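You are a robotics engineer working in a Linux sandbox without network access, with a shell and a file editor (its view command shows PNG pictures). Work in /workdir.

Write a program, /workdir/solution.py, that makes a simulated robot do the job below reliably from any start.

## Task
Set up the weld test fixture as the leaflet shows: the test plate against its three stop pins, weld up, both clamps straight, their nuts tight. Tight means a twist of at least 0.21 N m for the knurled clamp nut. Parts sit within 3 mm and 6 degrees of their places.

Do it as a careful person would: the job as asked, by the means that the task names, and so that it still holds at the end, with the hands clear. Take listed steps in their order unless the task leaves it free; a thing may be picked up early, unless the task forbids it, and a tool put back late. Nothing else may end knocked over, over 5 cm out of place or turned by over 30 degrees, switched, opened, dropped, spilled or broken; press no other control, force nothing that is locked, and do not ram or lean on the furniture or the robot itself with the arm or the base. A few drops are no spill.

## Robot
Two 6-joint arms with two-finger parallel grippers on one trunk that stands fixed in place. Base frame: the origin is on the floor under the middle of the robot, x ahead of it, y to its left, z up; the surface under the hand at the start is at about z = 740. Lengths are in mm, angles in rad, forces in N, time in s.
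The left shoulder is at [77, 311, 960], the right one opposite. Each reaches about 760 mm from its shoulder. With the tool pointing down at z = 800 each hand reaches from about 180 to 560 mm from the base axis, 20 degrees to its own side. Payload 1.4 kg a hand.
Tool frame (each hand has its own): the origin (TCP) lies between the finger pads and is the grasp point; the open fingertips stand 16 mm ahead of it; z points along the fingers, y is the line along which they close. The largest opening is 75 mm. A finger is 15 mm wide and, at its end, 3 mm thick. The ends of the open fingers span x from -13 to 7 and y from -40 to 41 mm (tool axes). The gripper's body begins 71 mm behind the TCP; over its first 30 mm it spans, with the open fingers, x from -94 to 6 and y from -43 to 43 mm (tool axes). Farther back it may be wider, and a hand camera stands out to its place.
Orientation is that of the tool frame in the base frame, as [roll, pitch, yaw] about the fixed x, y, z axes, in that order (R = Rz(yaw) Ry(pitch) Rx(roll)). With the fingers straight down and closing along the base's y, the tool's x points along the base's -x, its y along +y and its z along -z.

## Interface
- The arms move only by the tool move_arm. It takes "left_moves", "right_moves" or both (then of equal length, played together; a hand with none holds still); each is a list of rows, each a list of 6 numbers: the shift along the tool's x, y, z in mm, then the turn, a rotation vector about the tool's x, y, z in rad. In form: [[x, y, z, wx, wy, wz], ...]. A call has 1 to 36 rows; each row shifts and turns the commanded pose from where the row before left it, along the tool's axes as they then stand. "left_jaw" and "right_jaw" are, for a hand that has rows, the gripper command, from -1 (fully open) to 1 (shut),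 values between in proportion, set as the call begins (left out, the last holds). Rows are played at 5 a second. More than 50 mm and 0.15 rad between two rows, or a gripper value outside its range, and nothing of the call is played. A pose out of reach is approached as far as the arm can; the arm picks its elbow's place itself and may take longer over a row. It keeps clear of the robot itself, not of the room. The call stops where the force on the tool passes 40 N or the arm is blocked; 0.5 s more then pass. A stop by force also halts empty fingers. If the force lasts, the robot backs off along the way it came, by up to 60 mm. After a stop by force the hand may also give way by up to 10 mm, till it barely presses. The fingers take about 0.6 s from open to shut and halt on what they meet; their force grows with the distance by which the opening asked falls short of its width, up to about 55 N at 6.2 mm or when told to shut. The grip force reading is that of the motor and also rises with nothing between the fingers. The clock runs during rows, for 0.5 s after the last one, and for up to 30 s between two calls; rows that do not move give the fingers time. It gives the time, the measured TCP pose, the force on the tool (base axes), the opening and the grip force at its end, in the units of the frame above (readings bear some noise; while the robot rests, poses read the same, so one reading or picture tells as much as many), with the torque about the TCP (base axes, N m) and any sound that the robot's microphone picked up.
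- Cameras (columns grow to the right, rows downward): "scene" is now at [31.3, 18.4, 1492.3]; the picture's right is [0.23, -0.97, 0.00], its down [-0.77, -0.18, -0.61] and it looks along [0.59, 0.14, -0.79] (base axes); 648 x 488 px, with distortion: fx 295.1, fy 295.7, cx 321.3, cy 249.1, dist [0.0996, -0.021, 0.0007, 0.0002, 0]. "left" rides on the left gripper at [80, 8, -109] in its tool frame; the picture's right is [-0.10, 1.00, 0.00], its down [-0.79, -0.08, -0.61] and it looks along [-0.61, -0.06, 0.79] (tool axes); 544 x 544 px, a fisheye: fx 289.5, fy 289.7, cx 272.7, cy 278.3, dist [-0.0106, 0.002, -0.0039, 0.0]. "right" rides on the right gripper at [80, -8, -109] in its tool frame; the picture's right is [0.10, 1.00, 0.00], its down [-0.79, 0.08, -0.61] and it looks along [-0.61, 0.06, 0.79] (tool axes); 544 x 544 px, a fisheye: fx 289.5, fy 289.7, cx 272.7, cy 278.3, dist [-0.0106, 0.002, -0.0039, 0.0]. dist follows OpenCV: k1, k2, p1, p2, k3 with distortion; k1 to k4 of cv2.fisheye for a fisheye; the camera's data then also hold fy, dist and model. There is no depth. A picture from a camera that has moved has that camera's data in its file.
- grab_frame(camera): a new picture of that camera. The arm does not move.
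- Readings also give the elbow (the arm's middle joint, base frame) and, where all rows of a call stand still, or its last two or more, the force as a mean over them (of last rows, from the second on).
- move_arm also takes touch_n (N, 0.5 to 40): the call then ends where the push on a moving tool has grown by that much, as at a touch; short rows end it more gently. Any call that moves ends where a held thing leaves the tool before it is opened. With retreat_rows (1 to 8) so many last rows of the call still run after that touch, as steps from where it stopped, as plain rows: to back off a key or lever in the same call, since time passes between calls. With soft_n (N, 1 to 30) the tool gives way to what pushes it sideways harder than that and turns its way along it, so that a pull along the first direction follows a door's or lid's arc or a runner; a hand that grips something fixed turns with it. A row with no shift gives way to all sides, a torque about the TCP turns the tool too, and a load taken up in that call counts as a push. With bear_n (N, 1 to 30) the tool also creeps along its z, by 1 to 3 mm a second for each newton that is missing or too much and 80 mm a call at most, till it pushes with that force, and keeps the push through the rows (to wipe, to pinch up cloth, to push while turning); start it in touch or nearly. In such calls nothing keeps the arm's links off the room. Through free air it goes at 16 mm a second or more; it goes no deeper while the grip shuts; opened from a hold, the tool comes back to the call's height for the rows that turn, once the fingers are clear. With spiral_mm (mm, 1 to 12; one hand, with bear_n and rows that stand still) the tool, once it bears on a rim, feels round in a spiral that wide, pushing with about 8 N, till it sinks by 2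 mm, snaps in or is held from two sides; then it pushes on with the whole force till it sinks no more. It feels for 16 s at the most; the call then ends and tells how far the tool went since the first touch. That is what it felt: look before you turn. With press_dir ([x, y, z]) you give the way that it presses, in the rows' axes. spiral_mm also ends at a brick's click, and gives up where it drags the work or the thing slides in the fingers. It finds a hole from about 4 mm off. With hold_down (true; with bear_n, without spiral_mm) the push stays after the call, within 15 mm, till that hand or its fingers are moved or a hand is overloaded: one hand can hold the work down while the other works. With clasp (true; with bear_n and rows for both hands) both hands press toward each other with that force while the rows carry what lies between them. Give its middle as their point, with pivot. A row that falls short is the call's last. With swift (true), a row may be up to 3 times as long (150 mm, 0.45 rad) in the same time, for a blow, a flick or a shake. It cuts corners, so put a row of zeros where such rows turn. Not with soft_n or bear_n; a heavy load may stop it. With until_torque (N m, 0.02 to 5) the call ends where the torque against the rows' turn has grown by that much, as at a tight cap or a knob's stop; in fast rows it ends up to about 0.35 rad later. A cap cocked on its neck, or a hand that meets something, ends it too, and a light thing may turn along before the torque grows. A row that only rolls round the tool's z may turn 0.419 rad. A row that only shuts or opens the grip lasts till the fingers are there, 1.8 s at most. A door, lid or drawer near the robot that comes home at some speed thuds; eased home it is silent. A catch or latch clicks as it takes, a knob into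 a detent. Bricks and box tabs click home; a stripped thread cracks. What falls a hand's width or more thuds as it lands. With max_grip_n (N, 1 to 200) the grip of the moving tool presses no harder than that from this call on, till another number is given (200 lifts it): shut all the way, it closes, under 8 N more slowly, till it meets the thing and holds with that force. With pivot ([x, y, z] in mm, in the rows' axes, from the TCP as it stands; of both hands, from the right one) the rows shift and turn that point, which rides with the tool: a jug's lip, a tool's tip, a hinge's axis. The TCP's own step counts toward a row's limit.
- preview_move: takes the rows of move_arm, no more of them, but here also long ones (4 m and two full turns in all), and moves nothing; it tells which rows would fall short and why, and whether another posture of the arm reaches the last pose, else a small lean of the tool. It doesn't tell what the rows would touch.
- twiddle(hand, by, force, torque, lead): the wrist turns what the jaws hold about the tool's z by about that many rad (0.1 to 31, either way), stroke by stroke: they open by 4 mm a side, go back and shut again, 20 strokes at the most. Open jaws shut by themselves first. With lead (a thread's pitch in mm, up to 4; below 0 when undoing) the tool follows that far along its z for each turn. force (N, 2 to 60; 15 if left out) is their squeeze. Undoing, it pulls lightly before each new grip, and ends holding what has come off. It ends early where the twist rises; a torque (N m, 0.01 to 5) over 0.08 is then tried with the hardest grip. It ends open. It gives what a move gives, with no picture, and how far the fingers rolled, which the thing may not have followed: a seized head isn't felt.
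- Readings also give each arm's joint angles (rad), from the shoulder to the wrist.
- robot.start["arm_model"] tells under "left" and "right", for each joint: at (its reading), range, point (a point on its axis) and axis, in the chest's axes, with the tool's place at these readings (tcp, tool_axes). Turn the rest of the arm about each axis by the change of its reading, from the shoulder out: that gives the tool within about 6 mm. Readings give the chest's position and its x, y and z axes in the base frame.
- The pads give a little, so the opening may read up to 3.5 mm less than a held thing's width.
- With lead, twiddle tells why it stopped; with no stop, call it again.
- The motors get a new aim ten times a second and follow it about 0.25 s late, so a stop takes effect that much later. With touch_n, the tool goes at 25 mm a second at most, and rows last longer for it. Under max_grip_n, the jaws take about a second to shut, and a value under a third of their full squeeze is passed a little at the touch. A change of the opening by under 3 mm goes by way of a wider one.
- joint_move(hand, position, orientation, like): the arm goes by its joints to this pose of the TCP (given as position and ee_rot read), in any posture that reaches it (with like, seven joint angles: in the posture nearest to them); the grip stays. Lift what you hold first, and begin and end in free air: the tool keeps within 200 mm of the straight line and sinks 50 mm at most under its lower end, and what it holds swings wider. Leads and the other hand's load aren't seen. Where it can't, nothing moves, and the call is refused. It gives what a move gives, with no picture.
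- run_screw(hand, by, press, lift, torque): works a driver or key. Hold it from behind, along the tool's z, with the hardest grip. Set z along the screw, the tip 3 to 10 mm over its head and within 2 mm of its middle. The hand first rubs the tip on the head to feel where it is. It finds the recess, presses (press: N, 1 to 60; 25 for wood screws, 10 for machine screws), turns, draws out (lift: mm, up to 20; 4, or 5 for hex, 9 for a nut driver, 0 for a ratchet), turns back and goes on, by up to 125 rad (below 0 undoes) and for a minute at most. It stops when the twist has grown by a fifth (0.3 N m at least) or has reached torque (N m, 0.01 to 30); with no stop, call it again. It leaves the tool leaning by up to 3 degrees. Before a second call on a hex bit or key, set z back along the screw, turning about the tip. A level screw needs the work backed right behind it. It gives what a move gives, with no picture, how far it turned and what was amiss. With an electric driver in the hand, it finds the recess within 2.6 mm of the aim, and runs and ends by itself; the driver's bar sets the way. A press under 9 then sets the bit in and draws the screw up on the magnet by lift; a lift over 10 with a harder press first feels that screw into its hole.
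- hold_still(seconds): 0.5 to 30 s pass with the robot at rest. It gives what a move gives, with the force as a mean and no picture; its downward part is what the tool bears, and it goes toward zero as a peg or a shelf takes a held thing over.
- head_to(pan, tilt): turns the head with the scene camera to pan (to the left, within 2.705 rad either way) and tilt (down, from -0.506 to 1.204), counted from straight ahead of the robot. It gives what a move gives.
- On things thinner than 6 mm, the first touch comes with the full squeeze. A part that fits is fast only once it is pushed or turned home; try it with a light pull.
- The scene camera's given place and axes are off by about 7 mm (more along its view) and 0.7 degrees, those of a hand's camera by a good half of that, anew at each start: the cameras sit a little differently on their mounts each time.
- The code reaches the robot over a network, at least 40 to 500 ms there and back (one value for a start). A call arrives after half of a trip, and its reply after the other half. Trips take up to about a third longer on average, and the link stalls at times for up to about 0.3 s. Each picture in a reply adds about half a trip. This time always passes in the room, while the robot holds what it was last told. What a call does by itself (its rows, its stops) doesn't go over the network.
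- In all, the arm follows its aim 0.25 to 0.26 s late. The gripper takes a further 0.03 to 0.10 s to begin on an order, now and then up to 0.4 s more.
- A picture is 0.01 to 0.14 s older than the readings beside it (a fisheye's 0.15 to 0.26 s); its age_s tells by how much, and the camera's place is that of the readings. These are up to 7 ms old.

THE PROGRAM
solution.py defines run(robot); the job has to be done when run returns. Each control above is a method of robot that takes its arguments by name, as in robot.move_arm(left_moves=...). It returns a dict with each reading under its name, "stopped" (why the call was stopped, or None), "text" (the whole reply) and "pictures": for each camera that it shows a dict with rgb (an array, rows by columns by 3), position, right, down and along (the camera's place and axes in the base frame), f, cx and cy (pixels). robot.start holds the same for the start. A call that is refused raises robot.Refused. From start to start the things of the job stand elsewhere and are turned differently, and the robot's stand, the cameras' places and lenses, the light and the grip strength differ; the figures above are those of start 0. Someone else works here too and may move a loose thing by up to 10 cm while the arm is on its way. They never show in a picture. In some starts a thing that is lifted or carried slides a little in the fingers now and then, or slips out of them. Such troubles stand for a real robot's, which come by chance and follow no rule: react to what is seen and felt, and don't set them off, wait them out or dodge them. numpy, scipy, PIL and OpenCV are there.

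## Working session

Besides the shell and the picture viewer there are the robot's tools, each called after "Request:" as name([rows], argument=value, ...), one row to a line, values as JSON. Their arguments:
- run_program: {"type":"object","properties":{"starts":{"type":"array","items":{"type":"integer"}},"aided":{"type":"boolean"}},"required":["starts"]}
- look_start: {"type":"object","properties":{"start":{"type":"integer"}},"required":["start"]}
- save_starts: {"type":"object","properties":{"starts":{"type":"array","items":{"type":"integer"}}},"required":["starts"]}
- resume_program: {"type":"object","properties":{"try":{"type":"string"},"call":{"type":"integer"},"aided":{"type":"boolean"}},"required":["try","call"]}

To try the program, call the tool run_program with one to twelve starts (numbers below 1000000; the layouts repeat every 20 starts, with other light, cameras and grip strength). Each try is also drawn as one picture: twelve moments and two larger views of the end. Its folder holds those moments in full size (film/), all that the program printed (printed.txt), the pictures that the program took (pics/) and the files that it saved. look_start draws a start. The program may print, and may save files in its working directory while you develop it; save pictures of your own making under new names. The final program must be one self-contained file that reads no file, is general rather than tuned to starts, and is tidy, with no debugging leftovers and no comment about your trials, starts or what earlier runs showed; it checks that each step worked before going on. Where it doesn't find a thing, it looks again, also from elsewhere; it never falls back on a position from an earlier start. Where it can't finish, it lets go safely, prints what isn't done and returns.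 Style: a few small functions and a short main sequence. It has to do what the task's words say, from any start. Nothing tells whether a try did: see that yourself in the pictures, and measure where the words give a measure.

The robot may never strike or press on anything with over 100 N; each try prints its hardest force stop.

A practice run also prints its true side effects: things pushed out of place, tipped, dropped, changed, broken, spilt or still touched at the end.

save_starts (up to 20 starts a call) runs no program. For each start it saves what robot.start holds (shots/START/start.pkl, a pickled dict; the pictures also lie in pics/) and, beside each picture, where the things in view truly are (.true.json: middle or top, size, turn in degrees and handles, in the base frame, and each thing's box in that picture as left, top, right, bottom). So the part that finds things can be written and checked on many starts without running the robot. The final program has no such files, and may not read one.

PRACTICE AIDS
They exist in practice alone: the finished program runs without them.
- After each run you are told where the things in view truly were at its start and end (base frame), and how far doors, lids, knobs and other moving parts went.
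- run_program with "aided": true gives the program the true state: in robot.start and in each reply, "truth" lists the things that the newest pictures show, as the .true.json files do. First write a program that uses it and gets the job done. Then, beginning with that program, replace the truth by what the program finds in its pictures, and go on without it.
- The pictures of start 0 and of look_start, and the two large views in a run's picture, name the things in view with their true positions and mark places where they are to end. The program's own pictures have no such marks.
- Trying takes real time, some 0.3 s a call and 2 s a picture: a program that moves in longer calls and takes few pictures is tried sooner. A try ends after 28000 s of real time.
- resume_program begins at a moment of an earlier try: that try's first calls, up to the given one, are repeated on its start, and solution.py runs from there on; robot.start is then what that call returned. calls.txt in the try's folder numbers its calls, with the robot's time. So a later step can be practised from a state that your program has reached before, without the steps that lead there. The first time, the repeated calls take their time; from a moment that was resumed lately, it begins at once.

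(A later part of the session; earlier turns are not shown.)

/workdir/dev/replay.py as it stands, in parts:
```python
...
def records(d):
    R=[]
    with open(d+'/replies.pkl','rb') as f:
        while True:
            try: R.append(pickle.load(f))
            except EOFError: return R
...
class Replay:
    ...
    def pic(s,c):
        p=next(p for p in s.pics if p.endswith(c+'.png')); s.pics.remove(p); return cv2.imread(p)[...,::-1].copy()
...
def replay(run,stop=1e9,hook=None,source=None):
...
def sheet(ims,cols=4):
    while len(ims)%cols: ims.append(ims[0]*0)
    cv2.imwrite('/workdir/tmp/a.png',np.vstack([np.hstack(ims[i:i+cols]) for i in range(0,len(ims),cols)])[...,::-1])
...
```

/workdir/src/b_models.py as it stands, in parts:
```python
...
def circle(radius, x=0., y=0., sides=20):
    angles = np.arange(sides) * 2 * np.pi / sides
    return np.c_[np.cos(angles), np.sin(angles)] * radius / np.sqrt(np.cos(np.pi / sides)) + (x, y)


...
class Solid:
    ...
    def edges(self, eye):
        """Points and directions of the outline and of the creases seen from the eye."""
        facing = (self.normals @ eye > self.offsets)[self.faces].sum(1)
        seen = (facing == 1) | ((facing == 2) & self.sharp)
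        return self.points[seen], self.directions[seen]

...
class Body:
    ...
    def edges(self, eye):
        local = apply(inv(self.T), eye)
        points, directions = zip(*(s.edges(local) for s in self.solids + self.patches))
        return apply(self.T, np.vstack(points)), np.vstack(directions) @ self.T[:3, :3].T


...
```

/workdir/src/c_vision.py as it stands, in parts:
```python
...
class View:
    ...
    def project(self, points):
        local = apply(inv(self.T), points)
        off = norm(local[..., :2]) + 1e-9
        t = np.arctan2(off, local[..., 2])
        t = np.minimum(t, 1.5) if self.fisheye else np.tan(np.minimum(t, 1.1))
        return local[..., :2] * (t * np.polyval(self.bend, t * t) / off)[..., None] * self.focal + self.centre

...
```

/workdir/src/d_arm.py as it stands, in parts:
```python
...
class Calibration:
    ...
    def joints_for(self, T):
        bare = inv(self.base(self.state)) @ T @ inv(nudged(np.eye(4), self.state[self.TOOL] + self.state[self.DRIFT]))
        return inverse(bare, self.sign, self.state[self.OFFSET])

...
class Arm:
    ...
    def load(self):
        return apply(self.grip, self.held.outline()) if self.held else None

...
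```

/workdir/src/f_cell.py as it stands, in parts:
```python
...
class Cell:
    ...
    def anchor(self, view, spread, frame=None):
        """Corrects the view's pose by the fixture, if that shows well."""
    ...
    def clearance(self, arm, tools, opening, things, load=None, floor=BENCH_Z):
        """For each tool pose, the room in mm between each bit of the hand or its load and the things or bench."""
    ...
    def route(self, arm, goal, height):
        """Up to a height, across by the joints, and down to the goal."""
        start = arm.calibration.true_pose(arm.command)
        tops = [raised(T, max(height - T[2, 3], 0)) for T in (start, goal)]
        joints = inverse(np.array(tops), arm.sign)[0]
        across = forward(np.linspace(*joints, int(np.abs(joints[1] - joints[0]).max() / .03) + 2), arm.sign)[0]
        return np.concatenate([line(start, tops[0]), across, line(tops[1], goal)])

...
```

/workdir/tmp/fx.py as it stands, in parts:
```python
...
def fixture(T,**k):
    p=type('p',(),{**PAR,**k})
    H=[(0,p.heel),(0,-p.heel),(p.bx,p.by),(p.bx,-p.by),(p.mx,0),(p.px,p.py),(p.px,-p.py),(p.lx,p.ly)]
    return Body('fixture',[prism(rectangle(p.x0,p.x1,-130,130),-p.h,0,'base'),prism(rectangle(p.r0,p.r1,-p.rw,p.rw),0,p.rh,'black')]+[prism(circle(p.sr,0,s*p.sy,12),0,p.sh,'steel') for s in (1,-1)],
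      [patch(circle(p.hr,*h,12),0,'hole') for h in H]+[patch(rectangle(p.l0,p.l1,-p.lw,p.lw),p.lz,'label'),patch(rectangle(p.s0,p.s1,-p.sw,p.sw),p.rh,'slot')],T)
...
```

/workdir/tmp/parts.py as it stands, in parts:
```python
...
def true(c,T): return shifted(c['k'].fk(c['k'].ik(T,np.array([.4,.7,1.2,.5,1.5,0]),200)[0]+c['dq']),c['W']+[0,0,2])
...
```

```bash
cd /workdir && cat tmp/calls.py; python3 - <<'E'
import sys; sys.path.insert(0,'dev')
from replay import *
np.set_printoptions(precision=2,suppress=True,linewidth=200)
for s,n,side in ((9,426,'left'),(13,310,'right')):
    R=records(f'runs/009_start{s}')
    for i in (n-2,n-1,n):
        name,k,r=R[i]; print(i,name,{a:(len(b) if isinstance(b,list) else b) for a,b in k.items()}, r['time'], r[side+'_position'], r[side+'_joint angles'],r[side+'_ft_force'],r[side+'_grip_width'])
    print(np.array(R[n][1][side+'_moves'])); print(R[n][2]['text'][:400])
E
ls runs/009_start9/film | tail -3
```

```text
import sys; sys.path.insert(0,'dev')
from replay import *
from scipy.spatial.transform import Rotation as Ro
np.set_printoptions(suppress=True,precision=1,linewidth=200)
d=rundir(sys.argv[1]); R=records(d); side=sys.argv[4] if len(sys.argv)>4 else 'left'; prev=None
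import re; m=re.search(r'_D\["n0"\]=(\d+)',open(d+'/solution.py').read()); n0=int(m[1]) if m else 0
for i,(n,k,r) in enumerate(R,n0):
    if isinstance(r,str) or side+'_position' not in r: continue
    p=np.array(r[side+'_position']); M=Ro.from_euler('xyz',r[side+'_ee_rot']).as_matrix(); q=np.array(r[side+'_joint angles'])[[0,1,3,4,5,6]]
    if prev is not None and int(sys.argv[2])<=i<=int(sys.argv[3]) and side+'_moves' in k:
        rows=np.array(k[side+'_moves']); print(i,'t%.1f'%r['time'],len(rows),'cmd',prev[1]@rows[:,:3].sum(0),'got',p-prev[0],'dq',((q-prev[2])*1000).round(),'q',q.round(2).tolist(),'F',r[side+'_ft_force'])
    prev=p,M,q
424 move_arm {'right_moves': 36} 795.5 [614.5, 78.9, 845.0] [0.237, 1.103, 0.0, 0.817, 0.714, 0.841, -0.93] [3.5, -0.3, -1.2] 31.2
425 move_arm {'right_moves': 3} 796.8 [614.6, 78.9, 845.0] [0.237, 1.103, 0.0, 0.817, 0.714, 0.841, -0.93] [3.3, -0.6, -0.5] 31.2
426 move_arm {'left_moves': 15, 'left_jaw': 1.0} 799.8 [608.1, 78.1, 851.5] [0.37, 0.808, 0.0, 1.393, 0.113, 1.485, -0.12] [-1.0, -0.6, 0.5] 9.0
[[-9.72  0.62 -7.15 -0.05  0.04 -0.06]
 [ 1.85  0.78  0.52 -0.06  0.04 -0.07]
 [ 1.69  0.17 -0.06 -0.06  0.03 -0.07]
 [ 1.69 -0.38 -0.7  -0.06  0.02 -0.07]
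 [ 1.83 -0.82 -1.4  -0.07  0.02 -0.07]
 [ 2.1  -1.12 -2.15 -0.07  0.01 -0.07]
 [ 2.45 -1.24 -2.95 -0.07  0.   -0.07]
 [ 2.85 -1.15 -3.8  -0.07 -0.01 -0.08]
 [ 3.25 -0.81 -4.66 -0.07 -0.01 -0.08]
 [ 3.6  -0.23 -5.55 -0.07 -0.02 -0.08]
 [ 3.84  0.54 -6.43 -0.06 -0.03 -0.08]
 [18.47  1.06  7.24 -0.06 -0.03 -0.08]
 [ 4.72  1.37  4.73 -0.   -0.   -0.  ]
 [ 2.63  0.    2.45  0.    0.   -0.  ]
 [ 0.    0.    0.    0.    0.    0.  ]]
time: 799.8
left_position: [608.1, 78.1, 851.5]
left_ee_rot: [3.094, 0.829, 2.592]
left_ft_force: [-1.0, -0.6, 0.5]
left_ft_torque: [0.07, -0.28, 0.05]
left_grip_width: 9.0
left_grasp_force: 57.7
left_joint angles: [0.37, 0.808, 0.0, 1.393, 0.113, 1.485, -0.12]
left_elbow: [257.1, 224.1, 1142.1]
right_position: [257.1, -462.3, 988.9]
right_ee_rot: [-3.133, -0.007, -3.115]
right_ft_force: [0.8, 0.9
308 move_arm {'left_moves': 36} 500.9 [593.2, -46.6, 903.2] [0.271, 1.023, 0.0, 0.787, 0.82, 0.71, -1.045] [-1.2, -0.8, -0.8] 74.6
309 move_arm {'left_moves': 1} 501.7 [593.2, -46.6, 903.2] [0.271, 1.023, 0.0, 0.787, 0.82, 0.71, -1.045] [-1.2, -0.5, 0.2] 74.6
310 move_arm {'right_moves': 12, 'right_jaw': 1.0} 504.0 [593.7, -24.7, 848.1] [0.405, 0.82, 0.0, 1.473, -0.075, 1.234, -0.305] [-5.6, -2.6, 3.1] 0.0
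[[11.29 -3.09 14.18  0.07  0.05  0.05]
 [ 8.92 -1.58 13.22  0.08  0.03  0.06]
 [ 6.94  0.24 11.75  0.08  0.02  0.06]
 [ 5.43  2.07  9.7   0.09  0.01  0.06]
 [ 3.59  2.89  5.89  0.07 -0.01  0.06]
 [ 3.11  3.75  3.99  0.07 -0.02  0.06]
 [ 2.77  4.37  1.9   0.07 -0.02  0.06]
 [ 2.47  4.69 -0.34  0.07 -0.03  0.07]
 [ 2.14  4.69 -2.66  0.06 -0.04  0.07]
 [ 0.31  0.71 -0.69  0.01 -0.01  0.01]
 [ 0.17  0.38 -0.38  0.01 -0.    0.01]
 [ 0.    0.    0.    0.    0.    0.  ]]
time: 504.0
left_position: [276.8, 465.2, 984.9]
left_ee_rot: [3.102, 0.012, -3.123]
left_ft_force: [-0.3, -0.4, 0.5]
left_ft_torque: [0.06, 0.0, -0.01]
left_grip_width: 0.0
left_grasp_force: 43.6
left_joint angles: [-0.55, 0.112, 0.0, 1.686, 1.312, 1.6, -0.531]
left_elbow: [102.2, 325.9, 1221.9]
right_position: [593.7, -24.7, 848.1]
right_ee_rot: [-3.054, 0.963, -2.217]
right_ft_force: [-5.6, -2.
09_613s.png
10_719s.png
11_800s.png
```

View /workdir/runs/009_start9/film.png

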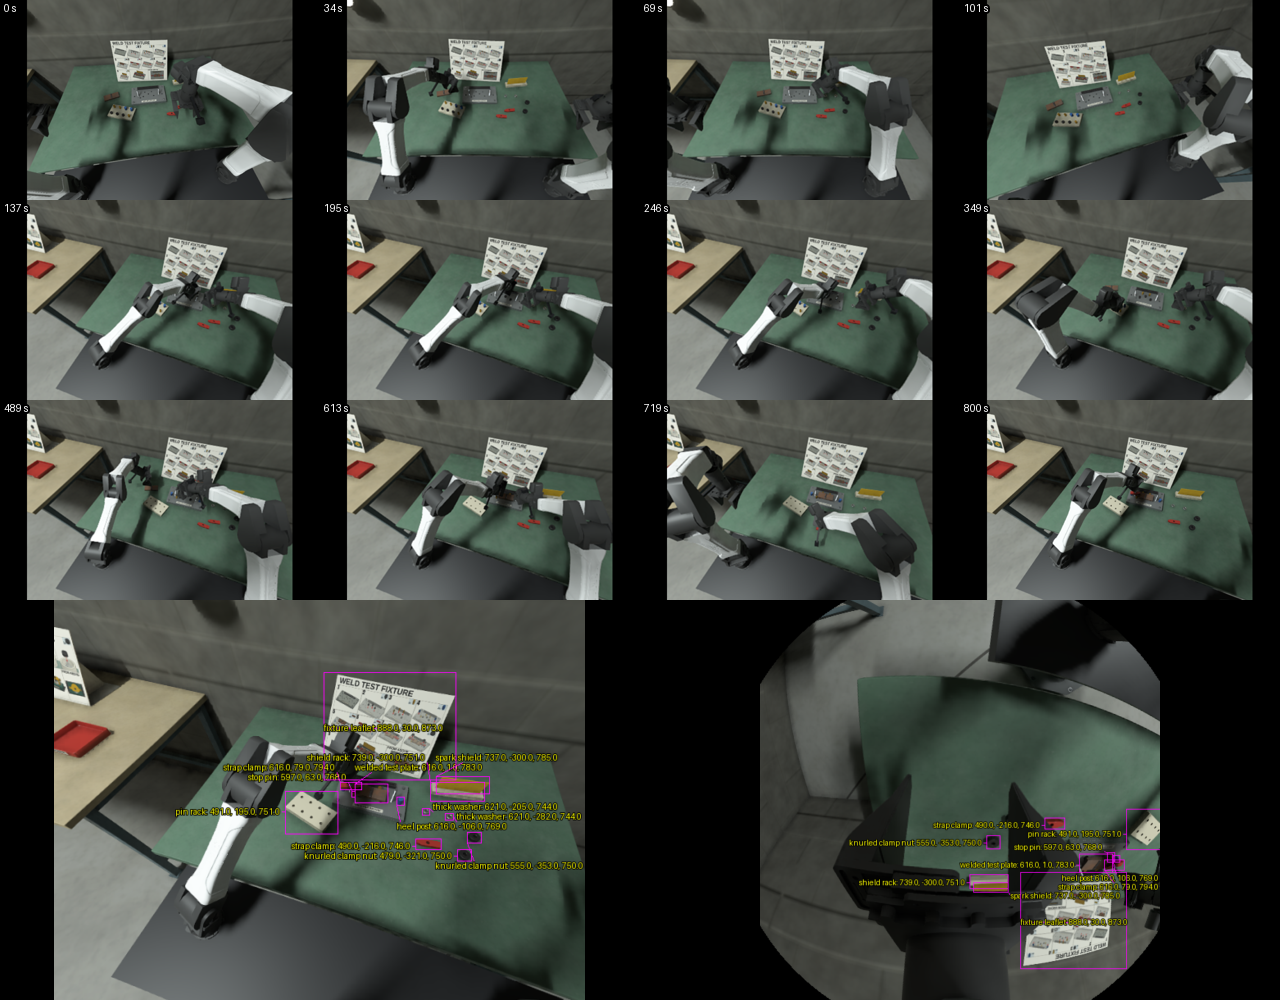

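```bash
cd /workdir && grep -h SOUND runs/009*/log.txt | head; grep -e 'stroke [12][0-9]' -e FULL runs/009_start0/log.txt | cut -c1-100 | awk '$5<1.2'; cat > tmp/t1.py <<'E'
import sys; sys.path.insert(0,'dev')
from replay import *
import time; t=time.time()
g=replay('009_start2'); print(time.time()-t); globals().update({k:v for k,v in g.items() if k!='replay'})
f=g['frames']['travel']; cell,arm,goal=f['self'],f['arm'],f['goal']
for h in (0,810,830,855,880,920):
    path=cell.route(arm,goal,h); room=cell.clearance(arm,path,f['width'],f['things'],arm.load()).min(1); q,sp=arm.calibration.joints_for(path)
    print(h,room.min(),sp.min(),q[sp.argmin()].round(2).tolist(),path[sp.argmin(),:3,3],sp[[0,-1]].round(2).tolist())
E
python3 tmp/t1.py
```

```text
621   stroke 16 h 0.9 [-1.   2.2 -2.1  1.1  0.4  1.1] 0.03 31.6
623   stroke 17 h 0.4 [-0.6  1.3 -1.8  1.   0.5  0.5] 0.11 31.2
627   stroke 18 h -0.0 [ 1.3 -0.  -1.9  0.5  0.3  0.9] 0.29 30.8
629   stroke 19 h 0.0 [ 3.7 -6.  -1.  -0.6 -0.7  0.3] 0.22 30.4
631   stroke 20 h 0.0 [ 3.7 -5.4 -1.4 -0.6 -0.4  0.5] 0.18 30.4
635   stroke 21 h -0.5 [  5.1 -12.6   0.8  -1.7  -0.9  -0.1] 0.34 28.1
637   stroke 22 h 0.0 [ 3.2 -3.1 -0.8 -0.2  1.   2.4] 0.69 30.8
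728   stroke 19 h 1.0 [ 1.7  0.2  0.1 -0.3 -0.4 -0.4] 0.12 30.8
730   stroke 20 h 0.6 [ 2.4 -0.1 -0.7 -0.5 -0.4 -0.3] 0.11 30.8
734   stroke 21 h 0.2 [ 2.   0.2 -0.8 -0.2 -0.5 -0.3] 0.21 30.8
736   stroke 22 h 0.0 [ 2.2  0.5 -0.9 -0.5 -0.1 -0.1] 0.16 30.8
738   stroke 23 h 0.0 [ 2.2  0.  -0.1 -0.5  0.2  0.1] 0.18 30.8
742   stroke 24 h -0.5 [ 2.   0.1 -0.7 -0.7  0.3  0.2] 0.16 30.8
744   stroke 25 h 0.0 [ 8.  -0.1  0.5 -0.1 -1.3 -0.1] 0.35 30.4
746   stroke 26 h 0.0 [ 3.3 -0.1 -1.3 -0.9  0.2  0.6] 0.39 30.8
750   stroke 27 h -0.4 [ 8.2  0.1  0.5 -0.2 -1.   0.5] 0.48 30.8
37.551870346069336
0 -7.669419063753888 0.07863309025698101 [0.02, 1.32, 0.62, 1.09, 0.83, -1.48] [596.4 206.5 775.5] [0.08, 0.22]
810 -6.668114435099685 -0.01061488332032462 [0.02, 1.3, 0.53, 1.2, 0.83, -1.48] [596.4 206.5 810. ] [0.08, 0.22]
830 -5.600485692966603 -0.11922906840354758 [0.02, 1.31, 0.42, 1.29, 0.83, -1.48] [596.4 206.5 830. ] [0.08, 0.22]
855 7.326304777238647 -0.5363778784039657 [0.02, 1.35, 0.24, 1.43, 0.83, -1.48] [596.4 206.5 855. ] [0.08, 0.22]
880 10.459497192266745 -1.0277561859982913 [0.02, 1.31, 0.24, 1.48, 0.83, -1.48] [596.4 206.5 880. ] [0.08, 0.22]
920 10.459497192266738 -2.0092060419328 [0.02, 1.23, 0.24, 1.55, 0.83, -1.48] [596.4 206.5 920. ] [0.08, 0.22]
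```

```bash
cd /workdir && cat > tmp/t2.py <<'E'
import sys; sys.path.insert(0,'dev')
from replay import *
import time; t=time.time()
ims=[]
def hook(g):
    Cell=g['Cell']; pic=Cell.picture
    def picture(self,arm):
        v=pic(self,arm); f=sys._getframe(1)
        if f.f_code.co_name=='push':
            part=f.f_locals['part']; w=f.f_locals['arm']; T=part.T; n=g['_D']['n']
            self.anchor(v,np.array([2,2,2,.01,.01,.01])); res=[]
            for a in (0,.15,-.15,.3,-.3) if part.kind=='clamp' else (0,):
                part.T=T@g['flat'](yaw=a); res.append((g['refit'](self,[v],[part],4.),part.T))
            s,part.T=max(res,key=lambda r:r[0])
            print(n,part.kind,'%.2f'%s,g['tw'](T,part.T))
            c=v.project(f.f_locals['start']); sc=4.5; M=np.array([[sc,0,200-c[0]*sc],[0,sc,200-c[1]*sc]]); im=cv2.warpAffine((v.rgb/255)**.6*255,M,(400,400),flags=cv2.INTER_CUBIC).clip(0,255).astype(np.uint8)
            fb=g['Body']('f',g['fingers'](0)[:1]+g['fingers'](0)[3:4],T=w.T)
            for b,col in ((fb,(0,255,0)),(part,(0,255,255))):
                for p in v.project(b.edges(v.eye)[0]): cv2.circle(im,tuple(np.round((M@np.r_[p,1])*16).astype(int)),16,col,-1,cv2.LINE_AA,4)
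            ims.append(np.ascontiguousarray(im[::-1,::-1])); part.T=T
        return v
    Cell.picture=picture
g=replay('009_start0',490,hook); print(time.time()-t); sheet(ims,4)
E
rm -f tmp/a.png; python3 tmp/t2.py; cat runs/009*/log.txt | grep measure | awk '{print $3,$4,$5}' | sort -k1,1 -k3,3 | awk '{if($1!=k){printf "\n%s: ",$1;k=$1;n=0} if(n++<9) printf "%s(%s) ",$3,$2}'; cat runs/009*/log.txt | grep refit | awk '{print $3,$4}' | sort | awk '{if($1!=k){printf "\n%s: ",$1;k=$1;n=0} if(n++<9) printf "%s ",$2}'
```

```text
314 plate 0.76 [ 5.1 -0.7 -0.  -0.   0.   1.9]
329 plate 0.76 [ 0.5  4.4 -0.   0.   0.  -2.9]
390 clamp 0.87 [ -0.3   0.5  -0.   -0.    0.  -16.1]
403 clamp 0.98 [ 0.2  0.3 -0.  -0.  -0.   8.3]
417 clamp 0.91 [-0.7  0.5  0.  -0.  -0.  -9.9]
431 clamp 0.92 [-1.   1.2 -0.  -0.  -0.  10.2]
484 clamp 0.83 [ 1.5  0.8 -0.   0.   0.  19.2]
55.818262815475464

button: 0.44/20(1.5) 0.70/29(0.7) 0.71/30(0.7) 0.80/37(0.7) 0.81/41(0.7) 0.81/42(0.7) 0.85/34(0.7) 0.85/40(0.7) 0.86/40(0.7) 
clamp: 0.71/70(0.7) 0.79/75(1.5) 0.82/74(1.5) 0.82/75(0.7) 0.83/74(0.7) 0.87/80(1.5) 
nut: 0.78/64(1.5) 0.78/65(0.7) 0.80/61(0.7) 0.85/65(1.5) 
pin: 0.60/28(1.5) 0.73/36(5) 0.74/36(0.7) 0.75/38(0.7) 0.76/26(0.7) 0.76/38(0.7) 0.76/43(1.5) 0.77/36(0.7) 0.79/39(0.7) 
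plate: 0.53/82(1.5) 0.53/82(5) 0.57/89(1.5) 0.57/90(5) 0.63/94(5) 0.64/95(1.5) 
post: 0.76/49(0.7) 0.77/47(0.7) 0.80/49(0.7) 0.80/49(0.7) 0.83/53(1.5) 0.84/52(1.5) 0.85/52(0.7) 0.85/53(1.5) 0.85/60(1.5) 
shield: 0.61/56(1.0) 0.65/43(1.0) 0.67/62(1.5) 0.74/48(1.0) 0.76/56(1.0) 0.76/70(5) 0.80/52(1.0) 
stopped: row(in) row(in) 
washer: 0.63/44(0.7) 0.65/46(5) 0.67/46(0.7) 0.76/52(1.5) 0.80/52(1.5) 
button: 0.63/26 0.64/25 0.74/31 0.75/29 0.75/54 0.77/54 0.78/50 0.79/32 0.79/33 
clamp: 0.68/48 0.69/58 0.75/46 0.75/92 0.79/94 0.80/95 0.83/109 0.84/111 0.84/114 
nut: 0.64/54 0.68/28 0.69/66 0.70/29 0.71/31 0.74/30 0.75/104 0.75/32 0.76/31 
pin: 0.82/37 0.84/63 0.85/55 0.85/66 0.87/38 0.87/41 0.88/65 0.89/39 0.89/42 
plate: 0.56/109 0.61/130 0.61/130 0.61/130 0.63/134 0.63/135 0.63/136 0.66/140 0.67/142 
post: 0.65/56 0.71/35 0.72/28 0.73/25 0.79/70 0.80/39 0.81/69 0.81/69 0.83/71 
rack: 0.76/157 0.78/185 0.81/194 0.81/208 0.83/210 0.83/276 0.83/292 0.83/306 0.85/170 
shield: 0.45/37 0.74/67 0.79/24 0.81/76 1.00/27 
stand: 0.61/43 0.75/56 0.85/38 
washer: 0.60/49 0.72/79 0.73/57 0.74/75 0.75/58 0.79/64 
```

View /workdir/tmp/a.png

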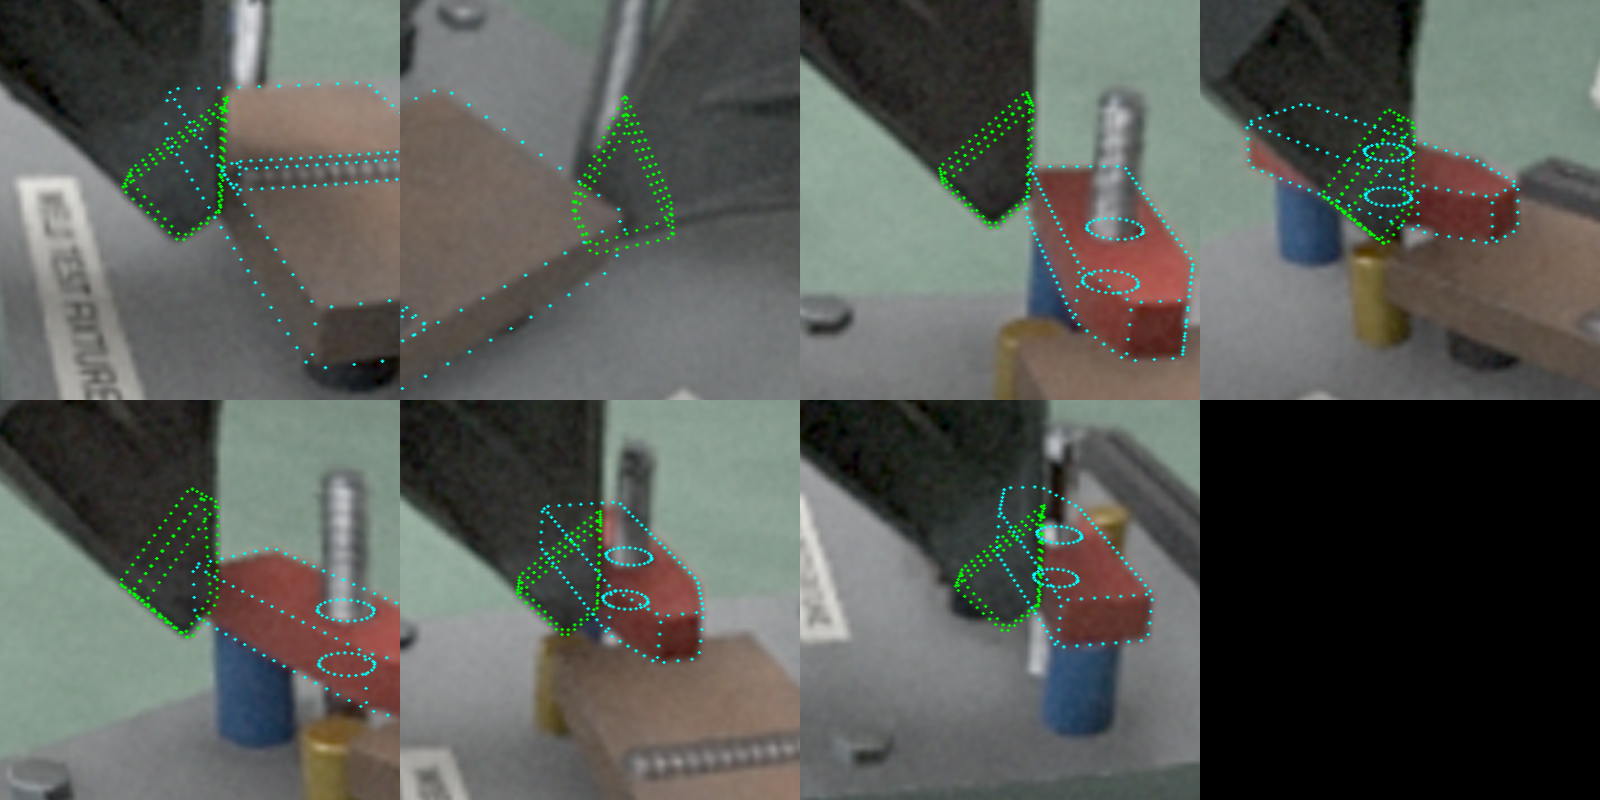

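```bash
cd /workdir && cat > tmp/t2.py <<'E'
import sys; sys.path.insert(0,'dev')
from replay import *
import time; t=time.time()
ims=[]
def hook(g):
    Cell=g['Cell']; pic=Cell.picture
    def picture(self,arm):
        v=pic(self,arm); n=g['_D']['n']
        if n>797:
            part=[b for b in self.things if b.kind=='shield'][0]; T=part.T; seat=self.fixture.T@g['STEPS'][-1][1]; T0=v.T
            self.anchor(v,np.array([2,2,2,.01,.01,.01])); 
            part.T=seat
            c=v.project(g['apply'](seat,(-50,0,35))); sc=3.2; M=np.array([[sc,0,270-c[0]*sc],[0,sc,270-c[1]*sc]]); im=cv2.warpAffine((v.rgb/255)**.6*255,M,(540,540),flags=cv2.INTER_CUBIC).clip(0,255).astype(np.uint8)
            for p in v.project(part.edges(v.eye)[0]): cv2.circle(im,tuple(np.round((M@np.r_[p,1])*16).astype(int)),16,(0,255,255),-1,cv2.LINE_AA,4)
            ims.append(np.ascontiguousarray(im[::-1,::-1])); part.T=T; v.T=T0; print(n,arm.side)
        return v
    Cell.picture=picture
g=replay('009_start0',900,hook); print(time.time()-t); sheet(ims,3)
E
rm -f tmp/a.png; python3 tmp/t2.py; ls runs/009_start0/; python3 -c "
import json;d=json.load(open('shots/0/pics/000_scene.true.json'));
L=d if isinstance(d,list) else d.get('things',d)
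print([x for x in L if 'shield' in str(x) or 'base' in str(x)])"
```

```text
798 left
799 right
804 left
808 left
809 right
78.15662550926208
calls.txt
cp0054.pkl
cp0080.pkl
cp0105.pkl
cp0132.pkl
cp0159.pkl
cp0187.pkl
cp0215.pkl
cp0242.pkl
cp0269.pkl
cp0333.pkl
cp0435.pkl
cp0488.pkl
cp0517.pkl
cp0543.pkl
cp0644.pkl
cp0760.pkl
cp0809.pkl
film
film.png
log.txt
pics
printed.txt
replies.pkl
solution.py
[{'name': 'spark shield', 'centre': [699.0, -240.0, 785.0], 'size': [150.0, 3.0, 75.0], 'yaw': -106.0, 'tilt': 3, 'foot_top_z': [748.0, 823.0], 'box': [431, 220, 492, 252]}]
```

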